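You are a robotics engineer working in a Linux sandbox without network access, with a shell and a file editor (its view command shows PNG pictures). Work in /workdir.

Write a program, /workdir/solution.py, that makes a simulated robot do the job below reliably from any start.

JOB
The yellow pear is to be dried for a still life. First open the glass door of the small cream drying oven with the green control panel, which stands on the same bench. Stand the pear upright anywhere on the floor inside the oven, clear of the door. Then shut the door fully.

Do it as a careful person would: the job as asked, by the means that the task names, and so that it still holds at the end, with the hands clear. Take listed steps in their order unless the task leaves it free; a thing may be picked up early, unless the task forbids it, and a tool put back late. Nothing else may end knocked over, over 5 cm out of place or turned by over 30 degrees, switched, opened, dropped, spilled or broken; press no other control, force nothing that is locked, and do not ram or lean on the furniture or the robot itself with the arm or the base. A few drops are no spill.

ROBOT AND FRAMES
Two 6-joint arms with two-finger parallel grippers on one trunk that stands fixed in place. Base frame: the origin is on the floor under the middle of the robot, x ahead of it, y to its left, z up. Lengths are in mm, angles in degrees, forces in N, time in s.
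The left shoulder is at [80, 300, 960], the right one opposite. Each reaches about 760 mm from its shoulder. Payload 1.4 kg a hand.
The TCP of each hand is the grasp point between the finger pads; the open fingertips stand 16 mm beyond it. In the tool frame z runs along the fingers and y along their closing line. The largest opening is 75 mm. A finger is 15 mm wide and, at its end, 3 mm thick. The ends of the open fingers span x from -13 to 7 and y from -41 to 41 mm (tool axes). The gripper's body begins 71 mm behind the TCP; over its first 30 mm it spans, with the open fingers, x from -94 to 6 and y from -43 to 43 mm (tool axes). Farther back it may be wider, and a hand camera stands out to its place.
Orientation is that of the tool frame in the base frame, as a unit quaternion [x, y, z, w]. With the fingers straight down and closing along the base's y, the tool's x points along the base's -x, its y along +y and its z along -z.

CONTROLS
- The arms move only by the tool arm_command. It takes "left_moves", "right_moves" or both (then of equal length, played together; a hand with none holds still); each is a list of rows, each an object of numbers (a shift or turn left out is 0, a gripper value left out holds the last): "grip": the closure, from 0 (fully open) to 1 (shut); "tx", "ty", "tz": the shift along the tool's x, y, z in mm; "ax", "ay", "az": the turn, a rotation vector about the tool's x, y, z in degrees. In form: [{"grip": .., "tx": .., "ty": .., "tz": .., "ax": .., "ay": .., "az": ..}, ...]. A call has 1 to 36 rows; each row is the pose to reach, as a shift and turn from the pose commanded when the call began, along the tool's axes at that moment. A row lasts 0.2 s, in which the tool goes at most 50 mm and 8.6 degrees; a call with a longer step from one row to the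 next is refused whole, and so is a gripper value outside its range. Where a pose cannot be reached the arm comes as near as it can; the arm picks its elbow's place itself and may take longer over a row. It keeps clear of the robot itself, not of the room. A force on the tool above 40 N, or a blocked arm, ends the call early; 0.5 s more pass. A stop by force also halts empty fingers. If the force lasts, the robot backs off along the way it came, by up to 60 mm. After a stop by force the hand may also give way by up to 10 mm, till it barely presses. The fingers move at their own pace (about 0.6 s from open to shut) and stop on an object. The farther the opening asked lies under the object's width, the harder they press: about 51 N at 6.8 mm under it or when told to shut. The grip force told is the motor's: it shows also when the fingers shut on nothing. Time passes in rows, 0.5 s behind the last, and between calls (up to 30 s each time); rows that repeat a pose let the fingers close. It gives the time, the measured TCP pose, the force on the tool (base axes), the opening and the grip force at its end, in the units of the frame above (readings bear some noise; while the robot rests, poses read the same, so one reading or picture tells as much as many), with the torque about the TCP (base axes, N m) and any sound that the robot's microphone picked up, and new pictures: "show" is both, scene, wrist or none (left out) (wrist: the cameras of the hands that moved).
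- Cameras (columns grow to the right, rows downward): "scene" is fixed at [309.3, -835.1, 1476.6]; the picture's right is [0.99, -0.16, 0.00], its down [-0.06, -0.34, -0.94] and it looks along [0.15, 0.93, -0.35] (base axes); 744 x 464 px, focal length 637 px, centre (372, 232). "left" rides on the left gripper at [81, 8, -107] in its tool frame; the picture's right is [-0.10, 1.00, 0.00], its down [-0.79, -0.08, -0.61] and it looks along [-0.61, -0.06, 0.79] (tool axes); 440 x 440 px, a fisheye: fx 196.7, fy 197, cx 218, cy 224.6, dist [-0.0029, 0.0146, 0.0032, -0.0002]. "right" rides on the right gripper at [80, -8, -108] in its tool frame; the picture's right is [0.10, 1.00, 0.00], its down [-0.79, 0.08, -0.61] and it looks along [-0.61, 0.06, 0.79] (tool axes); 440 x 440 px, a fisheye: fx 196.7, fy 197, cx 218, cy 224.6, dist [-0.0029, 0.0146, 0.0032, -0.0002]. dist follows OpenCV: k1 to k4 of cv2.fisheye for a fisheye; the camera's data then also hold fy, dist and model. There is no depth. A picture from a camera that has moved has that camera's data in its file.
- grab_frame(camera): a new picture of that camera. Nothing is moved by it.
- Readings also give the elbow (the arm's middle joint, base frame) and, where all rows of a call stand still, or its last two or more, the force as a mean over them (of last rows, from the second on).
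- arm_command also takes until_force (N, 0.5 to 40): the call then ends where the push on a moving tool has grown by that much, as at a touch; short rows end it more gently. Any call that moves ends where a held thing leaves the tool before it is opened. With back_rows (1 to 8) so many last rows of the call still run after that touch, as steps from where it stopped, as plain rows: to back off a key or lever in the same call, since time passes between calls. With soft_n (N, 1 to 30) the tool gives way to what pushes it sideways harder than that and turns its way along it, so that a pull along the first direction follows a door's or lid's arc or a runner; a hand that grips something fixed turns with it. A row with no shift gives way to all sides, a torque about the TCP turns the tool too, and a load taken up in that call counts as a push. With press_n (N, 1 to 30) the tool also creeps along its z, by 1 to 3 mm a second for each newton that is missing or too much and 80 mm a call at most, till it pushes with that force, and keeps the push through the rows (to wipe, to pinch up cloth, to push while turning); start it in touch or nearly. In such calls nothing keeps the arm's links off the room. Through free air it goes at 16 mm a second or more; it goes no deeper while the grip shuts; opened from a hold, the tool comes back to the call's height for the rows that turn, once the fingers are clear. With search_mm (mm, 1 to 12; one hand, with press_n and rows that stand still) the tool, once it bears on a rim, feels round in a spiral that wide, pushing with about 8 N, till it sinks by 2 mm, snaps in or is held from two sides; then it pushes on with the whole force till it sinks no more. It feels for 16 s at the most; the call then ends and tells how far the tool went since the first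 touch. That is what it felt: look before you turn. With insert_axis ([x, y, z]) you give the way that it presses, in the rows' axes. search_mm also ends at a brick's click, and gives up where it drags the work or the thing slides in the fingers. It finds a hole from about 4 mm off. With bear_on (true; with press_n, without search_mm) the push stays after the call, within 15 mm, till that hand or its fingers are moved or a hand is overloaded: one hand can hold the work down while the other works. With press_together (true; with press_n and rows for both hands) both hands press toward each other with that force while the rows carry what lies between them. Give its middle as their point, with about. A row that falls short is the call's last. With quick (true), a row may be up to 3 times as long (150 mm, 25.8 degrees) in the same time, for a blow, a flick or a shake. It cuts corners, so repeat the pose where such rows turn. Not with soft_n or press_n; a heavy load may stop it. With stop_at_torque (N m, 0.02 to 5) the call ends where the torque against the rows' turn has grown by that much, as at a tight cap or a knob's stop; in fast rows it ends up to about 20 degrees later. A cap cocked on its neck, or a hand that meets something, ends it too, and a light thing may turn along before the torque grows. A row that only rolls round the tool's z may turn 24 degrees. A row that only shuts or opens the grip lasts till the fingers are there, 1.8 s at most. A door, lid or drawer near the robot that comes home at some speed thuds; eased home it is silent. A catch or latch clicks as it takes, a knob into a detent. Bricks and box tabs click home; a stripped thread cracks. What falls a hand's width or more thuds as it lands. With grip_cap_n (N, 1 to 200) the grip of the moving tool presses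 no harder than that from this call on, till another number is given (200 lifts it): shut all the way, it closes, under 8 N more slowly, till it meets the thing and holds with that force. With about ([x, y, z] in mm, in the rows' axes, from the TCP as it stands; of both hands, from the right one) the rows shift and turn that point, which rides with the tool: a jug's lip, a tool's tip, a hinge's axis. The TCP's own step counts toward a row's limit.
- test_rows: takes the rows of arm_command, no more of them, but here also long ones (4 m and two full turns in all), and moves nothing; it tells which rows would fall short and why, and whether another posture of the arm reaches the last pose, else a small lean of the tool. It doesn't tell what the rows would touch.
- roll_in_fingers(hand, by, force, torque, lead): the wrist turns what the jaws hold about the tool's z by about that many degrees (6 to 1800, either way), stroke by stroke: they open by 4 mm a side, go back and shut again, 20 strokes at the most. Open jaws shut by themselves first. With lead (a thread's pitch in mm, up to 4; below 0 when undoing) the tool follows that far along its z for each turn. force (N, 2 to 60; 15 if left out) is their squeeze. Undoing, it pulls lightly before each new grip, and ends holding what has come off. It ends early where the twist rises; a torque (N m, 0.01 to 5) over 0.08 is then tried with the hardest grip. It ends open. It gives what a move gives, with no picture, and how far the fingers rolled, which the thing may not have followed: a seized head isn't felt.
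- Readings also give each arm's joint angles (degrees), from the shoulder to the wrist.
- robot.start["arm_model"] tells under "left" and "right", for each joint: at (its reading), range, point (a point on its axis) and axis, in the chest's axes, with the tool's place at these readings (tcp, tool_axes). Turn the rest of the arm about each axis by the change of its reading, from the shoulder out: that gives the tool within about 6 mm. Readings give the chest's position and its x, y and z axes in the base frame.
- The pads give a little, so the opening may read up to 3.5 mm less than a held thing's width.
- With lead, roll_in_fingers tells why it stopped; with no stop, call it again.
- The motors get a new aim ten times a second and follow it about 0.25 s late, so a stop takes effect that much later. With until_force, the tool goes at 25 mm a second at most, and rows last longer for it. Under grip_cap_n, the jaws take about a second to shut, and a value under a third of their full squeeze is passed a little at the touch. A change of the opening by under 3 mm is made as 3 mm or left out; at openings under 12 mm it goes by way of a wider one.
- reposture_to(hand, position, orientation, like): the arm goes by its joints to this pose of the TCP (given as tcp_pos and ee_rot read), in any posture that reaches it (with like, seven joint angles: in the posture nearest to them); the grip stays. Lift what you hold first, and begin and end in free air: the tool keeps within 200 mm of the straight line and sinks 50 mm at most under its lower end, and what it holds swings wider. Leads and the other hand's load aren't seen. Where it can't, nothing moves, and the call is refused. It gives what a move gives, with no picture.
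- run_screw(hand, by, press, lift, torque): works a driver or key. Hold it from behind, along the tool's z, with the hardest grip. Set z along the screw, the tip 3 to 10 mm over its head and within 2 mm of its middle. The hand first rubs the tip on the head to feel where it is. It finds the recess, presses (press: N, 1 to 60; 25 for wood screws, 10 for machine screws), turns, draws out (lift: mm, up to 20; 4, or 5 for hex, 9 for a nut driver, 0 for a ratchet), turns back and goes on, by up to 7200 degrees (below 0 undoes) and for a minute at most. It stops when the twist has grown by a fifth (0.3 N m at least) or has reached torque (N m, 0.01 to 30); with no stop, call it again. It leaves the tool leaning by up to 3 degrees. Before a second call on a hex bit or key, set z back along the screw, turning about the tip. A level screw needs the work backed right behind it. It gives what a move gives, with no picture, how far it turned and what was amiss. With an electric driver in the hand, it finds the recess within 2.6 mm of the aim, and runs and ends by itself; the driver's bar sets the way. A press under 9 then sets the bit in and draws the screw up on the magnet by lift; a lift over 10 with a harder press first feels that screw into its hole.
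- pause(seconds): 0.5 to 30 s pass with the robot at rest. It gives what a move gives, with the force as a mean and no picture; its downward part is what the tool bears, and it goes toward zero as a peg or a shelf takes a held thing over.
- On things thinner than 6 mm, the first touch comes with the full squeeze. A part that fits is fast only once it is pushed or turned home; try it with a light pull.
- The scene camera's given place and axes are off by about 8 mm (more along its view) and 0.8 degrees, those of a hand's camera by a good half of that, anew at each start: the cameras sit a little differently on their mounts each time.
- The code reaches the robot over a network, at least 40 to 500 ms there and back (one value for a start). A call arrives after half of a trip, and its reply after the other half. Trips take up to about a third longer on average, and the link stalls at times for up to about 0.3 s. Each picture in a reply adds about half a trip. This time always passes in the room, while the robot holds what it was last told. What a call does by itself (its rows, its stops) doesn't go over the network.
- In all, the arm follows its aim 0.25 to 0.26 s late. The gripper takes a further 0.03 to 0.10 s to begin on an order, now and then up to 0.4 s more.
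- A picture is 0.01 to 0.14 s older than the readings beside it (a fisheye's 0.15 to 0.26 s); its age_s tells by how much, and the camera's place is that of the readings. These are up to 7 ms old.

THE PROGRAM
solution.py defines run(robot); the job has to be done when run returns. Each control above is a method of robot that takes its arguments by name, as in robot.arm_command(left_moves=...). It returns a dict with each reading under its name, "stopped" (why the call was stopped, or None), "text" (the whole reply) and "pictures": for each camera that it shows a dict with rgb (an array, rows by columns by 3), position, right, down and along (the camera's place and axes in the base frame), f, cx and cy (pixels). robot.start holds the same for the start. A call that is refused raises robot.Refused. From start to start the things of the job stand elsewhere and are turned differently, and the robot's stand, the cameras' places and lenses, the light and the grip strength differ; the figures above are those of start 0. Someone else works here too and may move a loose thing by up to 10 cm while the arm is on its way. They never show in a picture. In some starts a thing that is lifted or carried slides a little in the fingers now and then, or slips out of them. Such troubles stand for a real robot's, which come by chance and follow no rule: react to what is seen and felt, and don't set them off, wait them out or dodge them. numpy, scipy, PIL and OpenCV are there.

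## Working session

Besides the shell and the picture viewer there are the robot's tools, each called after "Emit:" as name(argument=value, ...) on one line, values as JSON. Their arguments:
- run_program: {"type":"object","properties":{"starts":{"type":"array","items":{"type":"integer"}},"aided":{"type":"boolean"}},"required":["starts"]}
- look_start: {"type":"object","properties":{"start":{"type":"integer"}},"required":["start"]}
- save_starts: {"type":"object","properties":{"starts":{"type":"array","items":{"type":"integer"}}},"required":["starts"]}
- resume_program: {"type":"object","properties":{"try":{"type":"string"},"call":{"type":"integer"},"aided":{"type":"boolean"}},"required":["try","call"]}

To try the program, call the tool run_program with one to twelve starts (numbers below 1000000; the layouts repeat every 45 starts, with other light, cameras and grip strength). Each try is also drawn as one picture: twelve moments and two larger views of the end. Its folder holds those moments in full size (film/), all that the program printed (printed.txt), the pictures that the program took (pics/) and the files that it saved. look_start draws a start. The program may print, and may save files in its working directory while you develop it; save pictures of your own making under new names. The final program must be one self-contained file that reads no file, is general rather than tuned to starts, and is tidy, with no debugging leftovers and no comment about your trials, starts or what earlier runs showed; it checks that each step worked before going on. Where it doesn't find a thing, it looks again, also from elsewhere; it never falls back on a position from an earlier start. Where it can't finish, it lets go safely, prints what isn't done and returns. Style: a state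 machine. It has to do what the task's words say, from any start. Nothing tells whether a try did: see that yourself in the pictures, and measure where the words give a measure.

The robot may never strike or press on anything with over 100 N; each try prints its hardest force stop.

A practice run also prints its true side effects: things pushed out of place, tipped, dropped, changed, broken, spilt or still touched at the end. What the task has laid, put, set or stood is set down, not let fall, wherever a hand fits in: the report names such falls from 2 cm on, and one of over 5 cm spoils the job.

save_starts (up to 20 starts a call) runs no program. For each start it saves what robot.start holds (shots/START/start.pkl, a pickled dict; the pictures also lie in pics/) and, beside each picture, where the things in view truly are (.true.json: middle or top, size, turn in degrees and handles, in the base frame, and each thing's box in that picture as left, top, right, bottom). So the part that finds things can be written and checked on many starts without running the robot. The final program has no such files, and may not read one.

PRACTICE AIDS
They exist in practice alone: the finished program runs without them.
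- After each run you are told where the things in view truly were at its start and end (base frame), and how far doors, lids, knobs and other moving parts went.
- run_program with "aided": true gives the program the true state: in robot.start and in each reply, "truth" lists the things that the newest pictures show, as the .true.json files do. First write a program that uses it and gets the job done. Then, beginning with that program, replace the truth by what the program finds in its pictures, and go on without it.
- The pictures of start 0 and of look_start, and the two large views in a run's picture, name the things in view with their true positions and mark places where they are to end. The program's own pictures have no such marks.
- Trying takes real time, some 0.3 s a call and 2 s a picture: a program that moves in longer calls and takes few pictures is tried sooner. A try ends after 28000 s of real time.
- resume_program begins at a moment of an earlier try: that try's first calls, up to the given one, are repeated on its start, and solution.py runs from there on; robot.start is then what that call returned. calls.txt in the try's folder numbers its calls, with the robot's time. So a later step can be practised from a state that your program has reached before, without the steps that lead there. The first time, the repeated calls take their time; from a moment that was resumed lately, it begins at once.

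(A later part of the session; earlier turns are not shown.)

Emit:
run_program(starts=[45049,90106,135153,180200,225246,270294])

```text
start 45049: the program ran to its end; ended at 201 s after 69 calls; force stops 0; side effects: none; picture: runs/035_start45049/film.png
truly, at the start (base frame, mm): drying cabinet door middle [690.0, -286.0, 1050.0], turned to 0.0 degrees (shut 0.0, open 115.0); pear middle [444.0, -439.0, 928.0], turned 103.0 degrees; orange polymer plate middle [461.0, 240.0, 881.0], turned -88.0 degrees; yellow polymer plate middle [461.0, 420.0, 881.0], turned -90.0 degrees; bird film negative middle [456.0, -115.0, 880.0], turned -91.0 degrees; cyanotype sheet middle [461.0, 60.0, 880.0], turned -90.0 degrees; cream coaster blank middle [456.0, -610.0, 882.0], turned -90.0 degrees; exposure unit start button middle [626.0, 150.0, 975.0], slid to -0.0 (shut 0.0, open 4.0); plate bench far left drawer middle [609.0, 127.0, 760.0], slid to 0.0 (shut 0.0, open 360.0); exposure unit middle [706.0, 300.0, 925.0], turned -90.0 degrees; exposure unit lid middle [705.0, 351.0, 995.0], turned to -0.0 degrees (shut 0.0, open 92.0); plate bench left drawer middle [609.0, -558.0, 760.0], slid to 0.0 (shut 0.0, open 360.0); drying cabinet power switch middle [685.0, -485.0, 980.0], turned to 0.0 degrees (shut 0.0, open 90.0)
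truly, at the end (base frame, mm): drying cabinet door middle [690.0, -286.0, 1050.0], turned to 0.0 degrees (shut 0.0, open 115.0); pear middle [771.0, -286.0, 979.0], turned 123.0 degrees; drying cabinet floor top [830.0, -280.0, 930.0], turned -90.0 degrees; cyanotype sheet middle [461.0, 60.0, 880.0], turned -90.0 degrees; orange polymer plate middle [461.0, 240.0, 881.0], turned -88.0 degrees; bird film negative middle [456.0, -115.0, 880.0], turned -91.0 degrees; cream coaster blank middle [456.0, -610.0, 882.0], turned -90.0 degrees; exposure unit start button middle [626.0, 150.0, 975.0], slid to -0.0 (shut 0.0, open 4.0); yellow polymer plate middle [461.0, 420.0, 881.0], turned -90.0 degrees; drying cabinet power switch middle [685.0, -485.0, 980.0], turned to 0.0 degrees (shut 0.0, open 90.0)
truly, parts that move: drying cabinet door turns from 0 (shut) to 115 (open) degrees: 0 at the start, 0 to 87.4 on the way, 0 at the end; exposure unit start button slides from 0 (shut) to 4 (open) mm: -0 at the start, -0 to -0 on the way, -0 at the end; plate bench far left drawer slides from 0 (shut) to 360 (open) mm: 0 at the start, 0 to 0 on the way, 0 at the end; exposure unit lid turns from 0 (shut) to 92 (open) degrees: -0 at the start, -0 to -0 on the way, -0 at the end; plate bench left drawer slides from 0 (shut) to 360 (open) mm: 0 at the start, 0 to 0 on the way, 0 at the end; drying cabinet power switch turns from 0 (shut) to 90 (open) degrees: 0 at the start, 0 to 0 on the way, 0 at the end; drying cabinet fan turns from 0 (shut) to 360 (open) degrees: -0 at the start, -0 to -0 on the way, -0 at the end; heat press die slides from 0 (shut) to 24 (open) mm: 0 at the start, 0 to 0 on the way, 0 at the end
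Done: the pear stands in the oven and the door is shut.

start 90106: the program ran to its end; ended at 272 s after 95 calls; force stops 0; side effects: none; picture: runs/035_start90106/film.png
truly, at the start (base frame, mm): drying cabinet door middle [690.0, 64.0, 1050.0], turned to 0.0 degrees (shut 0.0, open 115.0); pear middle [481.0, -23.0, 928.0], turned 4.0 degrees; cream coaster blank middle [456.0, -260.0, 882.0], turned -90.0 degrees; hare transfer film middle [451.0, -375.0, 880.0], turned -90.0 degrees; bird film negative middle [456.0, 235.0, 880.0], turned -91.0 degrees; cyanotype sheet middle [461.0, 410.0, 880.0], turned -90.0 degrees; boat transfer film middle [451.0, -485.0, 880.0], turned -90.0 degrees; orange polymer plate middle [461.0, 590.0, 881.0], turned -88.0 degrees; plate bench left drawer middle [609.0, -208.0, 760.0], slid to 0.0 (shut 0.0, open 360.0); white coaster blank middle [478.0, -598.0, 882.0], turned 0.0 degrees; plate bench far left drawer middle [609.0, 477.0, 760.0], slid to 0.0 (shut 0.0, open 360.0); exposure unit start button middle [626.0, 500.0, 975.0], slid to -0.0 (shut 0.0, open 4.0); heat press die middle [656.0, -500.0, 964.0], slid to 0.0 (shut 0.0, open 24.0); drying cabinet power switch middle [685.0, -135.0, 980.0], turned to 0.0 degrees (shut 0.0, open 90.0); heat press power switch middle [576.0, -638.0, 920.0], turned to 0.0 degrees (shut 0.0, open 90.0); screen squeegee middle [458.0, -720.0, 891.0], turned -90.0 degrees
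truly, at the end (base frame, mm): drying cabinet door middle [690.0, 64.0, 1050.0], turned to 0.0 degrees (shut 0.0, open 115.0); pear middle [750.0, 104.0, 979.0], turned 24.0 degrees; drying cabinet floor top [830.0, 70.0, 930.0], turned -90.0 degrees; cream coaster blank middle [456.0, -260.0, 882.0], turned -90.0 degrees; bird film negative middle [456.0, 235.0, 880.0], turned -91.0 degrees; hare transfer film middle [451.0, -375.0, 880.0], turned -90.0 degrees; cyanotype sheet middle [461.0, 410.0, 880.0], turned -90.0 degrees; boat transfer film middle [451.0, -485.0, 880.0], turned -90.0 degrees
truly, parts that move: drying cabinet door turns from 0 (shut) to 115 (open) degrees: 0 at the start, 0 to 107.2 on the way, 0 at the end; plate bench left drawer slides from 0 (shut) to 360 (open) mm: 0 at the start, 0 to 0 on the way, 0 at the end; plate bench far left drawer slides from 0 (shut) to 360 (open) mm: 0 at the start, 0 to 0 on the way, 0 at the end; exposure unit start button slides from 0 (shut) to 4 (open) mm: -0 at the start, -0 to -0 on the way, -0 at the end; heat press die slides from 0 (shut) to 24 (open) mm: 0 at the start, 0 to 0 on the way, 0 at the end; drying cabinet power switch turns from 0 (shut) to 90 (open) degrees: 0 at the start, 0 to 0 on the way, 0 at the end; heat press power switch turns from 0 (shut) to 90 (open) degrees: 0 at the start, 0 to 0 on the way, 0 at the end; heat press lever turns from 0 (shut) to 42 (open) degrees: -0 at the start, -0 to -0 on the way, -0 at the end
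Done: the pear stands in the oven and the door is shut.

start 135153: the program ran to its end; ended at 322 s after 123 calls; force stops 0; side effects: none; picture: runs/035_start135153/film.png
truly, at the start (base frame, mm): drying cabinet door middle [640.0, 464.0, 1050.0], turned to 0.0 degrees (shut 0.0, open 115.0); pear middle [553.0, 302.0, 928.0], turned -55.0 degrees; screen squeegee middle [408.0, -320.0, 891.0], turned -90.0 degrees; white coaster blank middle [428.0, -198.0, 882.0], turned 0.0 degrees; cream coaster blank middle [406.0, 140.0, 882.0], turned -90.0 degrees; heat press power switch middle [526.0, -238.0, 920.0], turned to 0.0 degrees (shut 0.0, open 90.0); boat transfer film middle [401.0, -85.0, 880.0], turned -90.0 degrees; hare transfer film middle [401.0, 25.0, 880.0], turned -90.0 degrees; plate bench left drawer middle [559.0, 192.0, 760.0], slid to 0.0 (shut 0.0, open 360.0); plate bench right drawer middle [559.0, -493.0, 760.0], slid to 0.0 (shut 0.0, open 360.0); drying cabinet power switch middle [635.0, 265.0, 980.0], turned to 0.0 degrees (shut 0.0, open 90.0); bird film negative middle [406.0, 635.0, 880.0], turned -91.0 degrees; heat press die middle [606.0, -100.0, 964.0], slid to 0.0 (shut 0.0, open 24.0); heat press middle [639.0, -142.0, 990.0], turned -90.0 degrees; heat press lever middle [543.0, -100.0, 1194.0], turned to -0.0 degrees (shut 0.0, open 42.0)
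truly, at the end (base frame, mm): drying cabinet door middle [640.0, 464.0, 1050.0], turned to 0.0 degrees (shut 0.0, open 115.0); pear middle [718.0, 464.0, 979.0], turned -45.0 degrees; boat transfer film middle [401.0, -85.0, 880.0], turned -90.0 degrees; white coaster blank middle [428.0, -198.0, 882.0], turned 0.0 degrees; cream coaster blank middle [406.0, 140.0, 882.0], turned -90.0 degrees; heat press lever middle [543.0, -100.0, 1194.0], turned to -0.0 degrees (shut 0.0, open 42.0); hare transfer film middle [401.0, 25.0, 880.0], turned -90.0 degrees; screen squeegee middle [408.0, -320.0, 891.0], turned -90.0 degrees; drying cabinet power switch middle [635.0, 265.0, 980.0], turned to 0.0 degrees (shut 0.0, open 90.0); heat press power switch middle [526.0, -238.0, 920.0], turned to 0.0 degrees (shut 0.0, open 90.0); bird film negative middle [406.0, 635.0, 880.0], turned -91.0 degrees; heat press die middle [606.0, -100.0, 964.0], slid to 0.0 (shut 0.0, open 24.0)
truly, parts that move: drying cabinet door turns from 0 (shut) to 115 (open) degrees: 0 at the start, 0 to 68.4 on the way, 0 at the end; heat press power switch turns from 0 (shut) to 90 (open) degrees: 0 at the start, 0 to 0 on the way, 0 at the end; plate bench left drawer slides from 0 (shut) to 360 (open) mm: 0 at the start, 0 to 0 on the way, 0 at the end; plate bench right drawer slides from 0 (shut) to 360 (open) mm: 0 at the start, 0 to 0 on the way, 0 at the end; drying cabinet power switch turns from 0 (shut) to 90 (open) degrees: 0 at the start, 0 to 0 on the way, 0 at the end; heat press die slides from 0 (shut) to 24 (open) mm: 0 at the start, 0 to 0 on the way, 0 at the end; heat press lever turns from 0 (shut) to 42 (open) degrees: -0 at the start, -0 to -0 on the way, -0 at the end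; drying cabinet fan turns from 0 (shut) to 360 (open) degrees: -0 at the start, -0 to -0 on the way, 0 at the end
Setback in take_pear: the pear is elsewhere than it was seen before
Done: the pear stands in the oven and the door is shut.

start 180200: the program ran to its end; ended at 491 s after 167 calls; force stops 0; side effects: none; picture: runs/035_start180200/film.png
truly, at the start (base frame, mm): drying cabinet door middle [690.0, 314.0, 1050.0], turned to 0.0 degrees (shut 0.0, open 115.0); pear middle [530.0, 143.0, 928.0], turned 45.0 degrees; boat transfer film middle [451.0, -235.0, 880.0], turned -90.0 degrees; white coaster blank middle [478.0, -348.0, 882.0], turned 0.0 degrees; screen squeegee middle [458.0, -470.0, 891.0], turned -90.0 degrees; hare transfer film middle [451.0, -125.0, 880.0], turned -90.0 degrees; bird film negative middle [456.0, 485.0, 880.0], turned -91.0 degrees; heat press power switch middle [576.0, -388.0, 920.0], turned to 0.0 degrees (shut 0.0, open 90.0); cream coaster blank middle [456.0, -10.0, 882.0], turned -90.0 degrees; heat press die middle [656.0, -250.0, 964.0], slid to 0.0 (shut 0.0, open 24.0); cyanotype sheet middle [461.0, 660.0, 880.0], turned -90.0 degrees; heat press middle [689.0, -292.0, 990.0], turned -90.0 degrees; plate bench left drawer middle [609.0, 42.0, 760.0], slid to 0.0 (shut 0.0, open 360.0); heat press lever middle [593.0, -250.0, 1194.0], turned to -0.0 degrees (shut 0.0, open 42.0); drying cabinet power switch middle [685.0, 115.0, 980.0], turned to 0.0 degrees (shut 0.0, open 90.0)
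truly, at the end (base frame, mm): drying cabinet door middle [690.0, 314.0, 1050.0], turned to 0.0 degrees (shut 0.0, open 115.0); pear middle [769.0, 314.0, 979.0], turned 62.0 degrees; drying cabinet floor top [830.0, 320.0, 930.0], turned -90.0 degrees; hare transfer film middle [451.0, -125.0, 880.0], turned -90.0 degrees; boat transfer film middle [451.0, -235.0, 880.0], turned -90.0 degrees; cream coaster blank middle [456.0, -10.0, 882.0], turned -90.0 degrees; bird film negative middle [456.0, 485.0, 880.0], turned -91.0 degrees; heat press lever middle [593.0, -250.0, 1194.0], turned to -0.0 degrees (shut 0.0, open 42.0); white coaster blank middle [478.0, -348.0, 882.0], turned 0.0 degrees
truly, parts that move: drying cabinet door turns from 0 (shut) to 115 (open) degrees: 0 at the start, 0 to 82.3 on the way, 0 at the end; heat press power switch turns from 0 (shut) to 90 (open) degrees: 0 at the start, 0 to 0 on the way, 0 at the end; heat press die slides from 0 (shut) to 24 (open) mm: 0 at the start, 0 to 0 on the way, 0 at the end; plate bench left drawer slides from 0 (shut) to 360 (open) mm: 0 at the start, 0 to 0 on the way, 0 at the end; heat press lever turns from 0 (shut) to 42 (open) degrees: -0 at the start, -0 to -0 on the way, -0 at the end; drying cabinet power switch turns from 0 (shut) to 90 (open) degrees: 0 at the start, 0 to 0 on the way, 0 at the end; drying cabinet fan turns from 0 (shut) to 360 (open) degrees: -0 at the start, -0 to -0 on the way, -0 at the end; exposure unit start button slides from 0 (shut) to 4 (open) mm: -0 at the start, -0 to -0 on the way, -0 at the end
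Setback in carry_pear: the left arm was stopped in row 10 (left hand): the held thing left the tool; the commanded pose is now the measured one
Setback in carry_pear: the left arm was stopped in row 10 (left hand): the held thing left the tool; the commanded pose is now the measured one
Done: the pear stands in the oven and the door is shut.

start 225246: the program ran to its end; ended at 195 s after 70 calls; force stops 0; side effects: none; picture: runs/035_start225246/film.png
truly, at the start (base frame, mm): drying cabinet door middle [639.0, -478.0, 1050.0], turned to 0.0 degrees (shut 0.0, open 115.0); pear middle [351.0, -505.0, 928.0], turned 49.0 degrees; cream coaster blank middle [245.0, -542.0, 882.0], turned -135.0 degrees; bird film negative middle [595.0, -192.0, 880.0], turned -136.0 degrees; plate bench left drawer middle [390.0, -613.0, 760.0], slid to 0.0 (shut 0.0, open 360.0); hare transfer film middle [160.0, -619.0, 880.0], turned -135.0 degrees; drying cabinet power switch middle [495.0, -615.0, 980.0], turned to 0.0 degrees (shut 0.0, open 90.0)
truly, at the end (base frame, mm): drying cabinet door middle [639.0, -478.0, 1050.0], turned to 0.0 degrees (shut 0.0, open 115.0); pear middle [690.0, -527.0, 979.0], turned 58.0 degrees; cream coaster blank middle [245.0, -542.0, 882.0], turned -135.0 degrees; hare transfer film middle [160.0, -619.0, 880.0], turned -135.0 degrees; drying cabinet power switch middle [495.0, -615.0, 980.0], turned to 0.0 degrees (shut 0.0, open 90.0); boat transfer film middle [82.0, -697.0, 880.0], turned -135.0 degrees; heat press lever middle [172.0, -808.0, 1194.0], turned to -0.0 degrees (shut 0.0, open 42.0); plate bench left drawer middle [390.0, -613.0, 760.0], slid to 0.0 (shut 0.0, open 360.0)
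truly, parts that move: drying cabinet door turns from 0 (shut) to 115 (open) degrees: 0 at the start, 0 to 73.7 on the way, 0 at the end; plate bench left drawer slides from 0 (shut) to 360 (open) mm: 0 at the start, 0 to 0 on the way, 0 at the end; drying cabinet power switch turns from 0 (shut) to 90 (open) degrees: 0 at the start, 0 to 0 on the way, 0 at the end; heat press lever turns from 0 (shut) to 42 (open) degrees: -0 at the start, -0 to -0 on the way, -0 at the end; drying cabinet fan turns from 0 (shut) to 360 (open) degrees: -0 at the start, -0 to -0 on the way, -0 at the end; heat press die slides from 0 (shut) to 24 (open) mm: 0 at the start, 0 to 0 on the way, 0 at the end; exposure unit start button slides from 0 (shut) to 4 (open) mm: -0 at the start, -0 to -0 on the way, -0 at the end; exposure unit timer dial turns from 0 (shut) to 270 (open) degrees: 0 at the start, 0 to 0 on the way, 0 at the end
Done: the pear stands in the oven and the door is shut.

start 270294: the program ran to its end; ended at 258 s after 94 calls; force stops 0; side effects: none; picture: runs/035_start270294/film.png
truly, at the start (base frame, mm): drying cabinet door middle [690.0, 314.0, 1050.0], turned to 0.0 degrees (shut 0.0, open 115.0); pear middle [465.0, 197.0, 928.0], turned -67.0 degrees; drying cabinet floor top [830.0, 320.0, 930.0], turned -90.0 degrees; boat transfer film middle [451.0, -235.0, 880.0], turned -90.0 degrees; white coaster blank middle [478.0, -348.0, 882.0], turned 0.0 degrees; screen squeegee middle [458.0, -470.0, 891.0], turned -90.0 degrees; hare transfer film middle [451.0, -125.0, 880.0], turned -90.0 degrees; bird film negative middle [456.0, 485.0, 880.0], turned -91.0 degrees; heat press power switch middle [576.0, -388.0, 920.0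], turned to 0.0 degrees (shut 0.0, open 90.0); cream coaster blank middle [456.0, -10.0, 882.0], turned -90.0 degrees; heat press die middle [656.0, -250.0, 964.0], slid to 0.0 (shut 0.0, open 24.0); cyanotype sheet middle [461.0, 660.0, 880.0], turned -90.0 degrees; heat press middle [689.0, -292.0, 990.0], turned -90.0 degrees; plate bench left drawer middle [609.0, 42.0, 760.0], slid to 0.0 (shut 0.0, open 360.0); heat press lever middle [593.0, -250.0, 1194.0], turned to -0.0 degrees (shut 0.0, open 42.0); drying cabinet power switch middle [685.0, 115.0, 980.0], turned to 0.0 degrees (shut 0.0, open 90.0)
truly, at the end (base frame, mm): drying cabinet door middle [690.0, 314.0, 1050.0], turned to 0.0 degrees (shut 0.0, open 115.0); pear middle [780.0, 313.0, 979.0], turned -58.0 degrees; hare transfer film middle [451.0, -125.0, 880.0], turned -90.0 degrees; boat transfer film middle [451.0, -235.0, 880.0], turned -90.0 degrees; cream coaster blank middle [456.0, -10.0, 882.0], turned -90.0 degrees; bird film negative middle [456.0, 485.0, 880.0], turned -91.0 degrees; heat press lever middle [593.0, -250.0, 1194.0], turned to -0.0 degrees (shut 0.0, open 42.0); white coaster blank middle [478.0, -348.0, 882.0], turned 0.0 degrees; drying cabinet power switch middle [685.0, 115.0, 980.0], turned to 0.0 degrees (shut 0.0, open 90.0)
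truly, parts that move: drying cabinet door turns from 0 (shut) to 115 (open) degrees: 0 at the start, 0 to 79.1 on the way, 0 at the end; heat press power switch turns from 0 (shut) to 90 (open) degrees: 0 at the start, 0 to 0 on the way, 0 at the end; heat press die slides from 0 (shut) to 24 (open) mm: 0 at the start, 0 to 0 on the way, 0 at the end; plate bench left drawer slides from 0 (shut) to 360 (open) mm: 0 at the start, 0 to 0 on the way, 0 at the end; heat press lever turns from 0 (shut) to 42 (open) degrees: -0 at the start, -0 to -0 on the way, -0 at the end; drying cabinet power switch turns from 0 (shut) to 90 (open) degrees: 0 at the start, 0 to 0 on the way, 0 at the end; drying cabinet fan turns from 0 (shut) to 360 (open) degrees: -0 at the start, -0 to -0 on the way, 0 at the end; exposure unit start button slides from 0 (shut) to 4 (open) mm: -0 at the start, -0 to -0 on the way, -0 at the end
Done: the pear stands in the oven and the door is shut.
```

```bash
cd /workdir; python - <<'E'
import glob,cv2,numpy as np
ds=sorted(glob.glob('runs/034_*')+glob.glob('runs/035_*'))
ims=[]
for d in ds:
    f=sorted(glob.glob(d+'/film/*.png'))[-1];im=cv2.resize(cv2.imread(f),(400,250),interpolation=cv2.INTER_AREA)
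    cv2.putText(im,d.split('start')[1],(4,18),0,0.6,(0,0,255),2);ims.append(im)
while len(ims)%4: ims.append(np.zeros_like(ims[0]))
cv2.imwrite('dev/v.png',np.vstack([np.hstack(ims[i:i+4]) for i in range(0,len(ims),4)]))
E
cmp solution.py dev/final_b.py && echo same
```

```text
same
```

View /workdir/dev/v.png

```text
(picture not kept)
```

```bash
cd /workdir; cmp solution.py dev/final_b.py && cmp solution.py runs/035_start180200/solution.py && cmp solution.py runs/034_start27510/solution.py && echo "same file as tried"; grep -nE "open\(|pickle|truth|note\(|import " solution.py; for d in runs/034_* runs/035_*; do echo "$d: $(cut -c1-70 $d/printed.txt | tr '\n' '|')"; done
```

```text
same file as tried
18:from typing import NamedTuple
20:import cv2
21:import numpy as np
22:from scipy.ndimage import map_coordinates
23:from scipy.optimize import least_squares
24:from scipy.sparse.csgraph import dijkstra
25:from scipy.spatial.transform import Rotation
runs/034_start239153: Done: the pear stands in the oven and the door is shut.|
runs/034_start27510: Setback in take_pear: the pear is elsewhere than it was seen before|Done: the pear stands in the oven and the door is shut.|
runs/034_start308699: Done: the pear stands in the oven and the door is shut.|
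runs/034_start359990: Done: the pear stands in the oven and the door is shut.|
runs/034_start379311: Not done, as neither arm reaches into the oven: the pear doesn't stand|
runs/034_start563412: Done: the pear stands in the oven and the door is shut.|
runs/034_start698426: Done: the pear stands in the oven and the door is shut.|
runs/034_start738900: Done: the pear stands in the oven and the door is shut.|
runs/034_start798121: Done: the pear stands in the oven and the door is shut.|
runs/034_start833912: Setback in take_pear: the pear is elsewhere than it was seen before|Done: the pear stands in the oven and the door is shut.|
runs/034_start877615: Setback in take_pear: the pear is elsewhere than it was seen before|Done: the pear stands in the oven and the door is shut.|
runs/034_start998126: Done: the pear stands in the oven and the door is shut.|
runs/035_start135153: Setback in take_pear: the pear is elsewhere than it was seen before|Done: the pear stands in the oven and the door is shut.|
runs/035_start180200: Setback in carry_pear: the left arm was stopped in row 10 (left hand):|Setback in carry_pear: the left arm was stopped in row 10 (left hand):|Done: the pear stands in the oven and the door is shut.|
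runs/035_start225246: Done: the pear stands in the oven and the door is shut.|
runs/035_start270294: Done: the pear stands in the oven and the door is shut.|
runs/035_start45049: Done: the pear stands in the oven and the door is shut.|
runs/035_start90106: Done: the pear stands in the oven and the door is shut.|
```

View /workdir/runs/035_start180200/film.png

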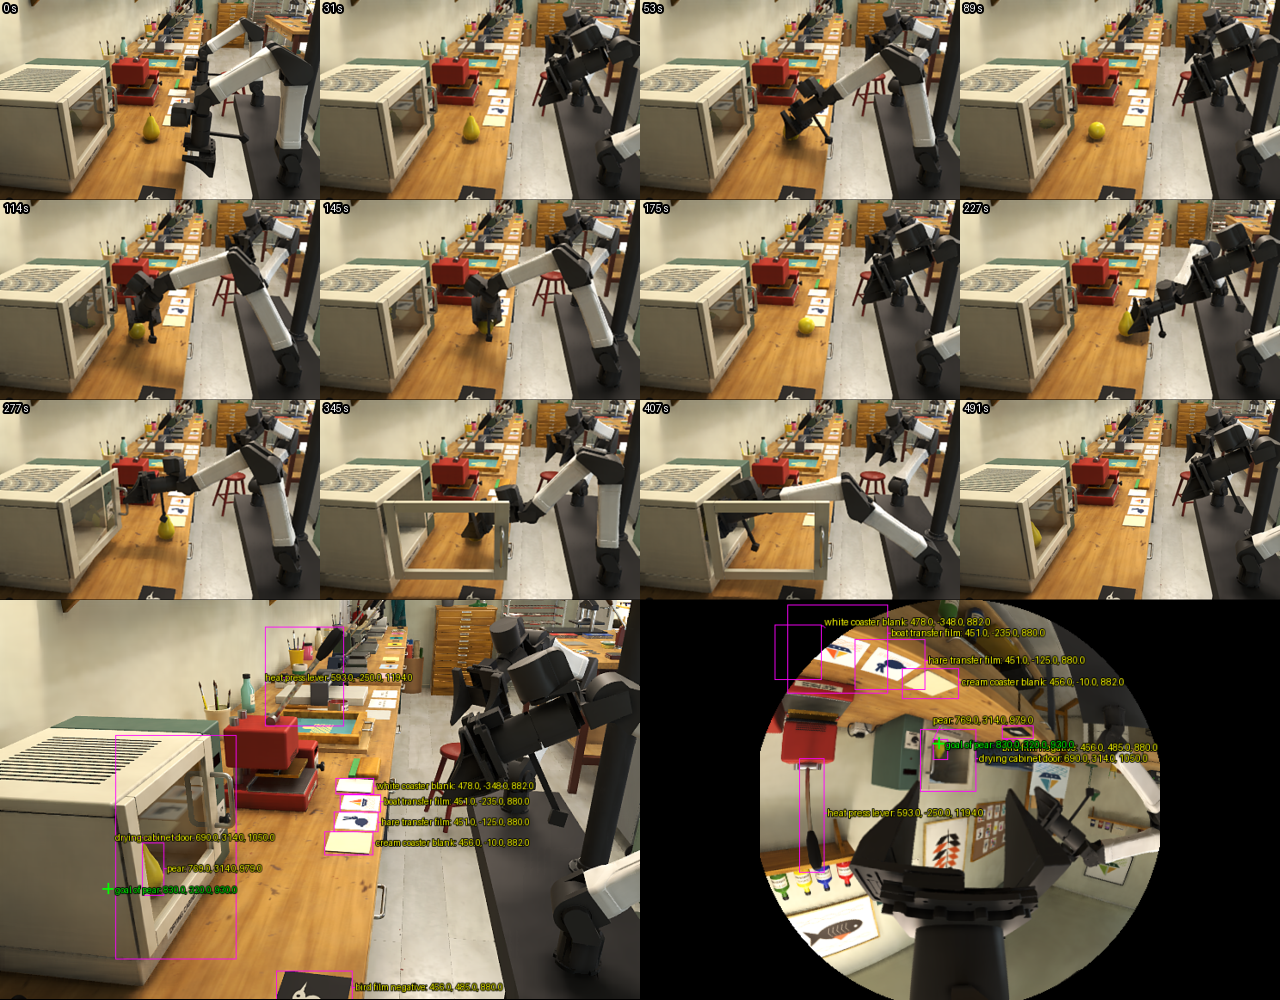

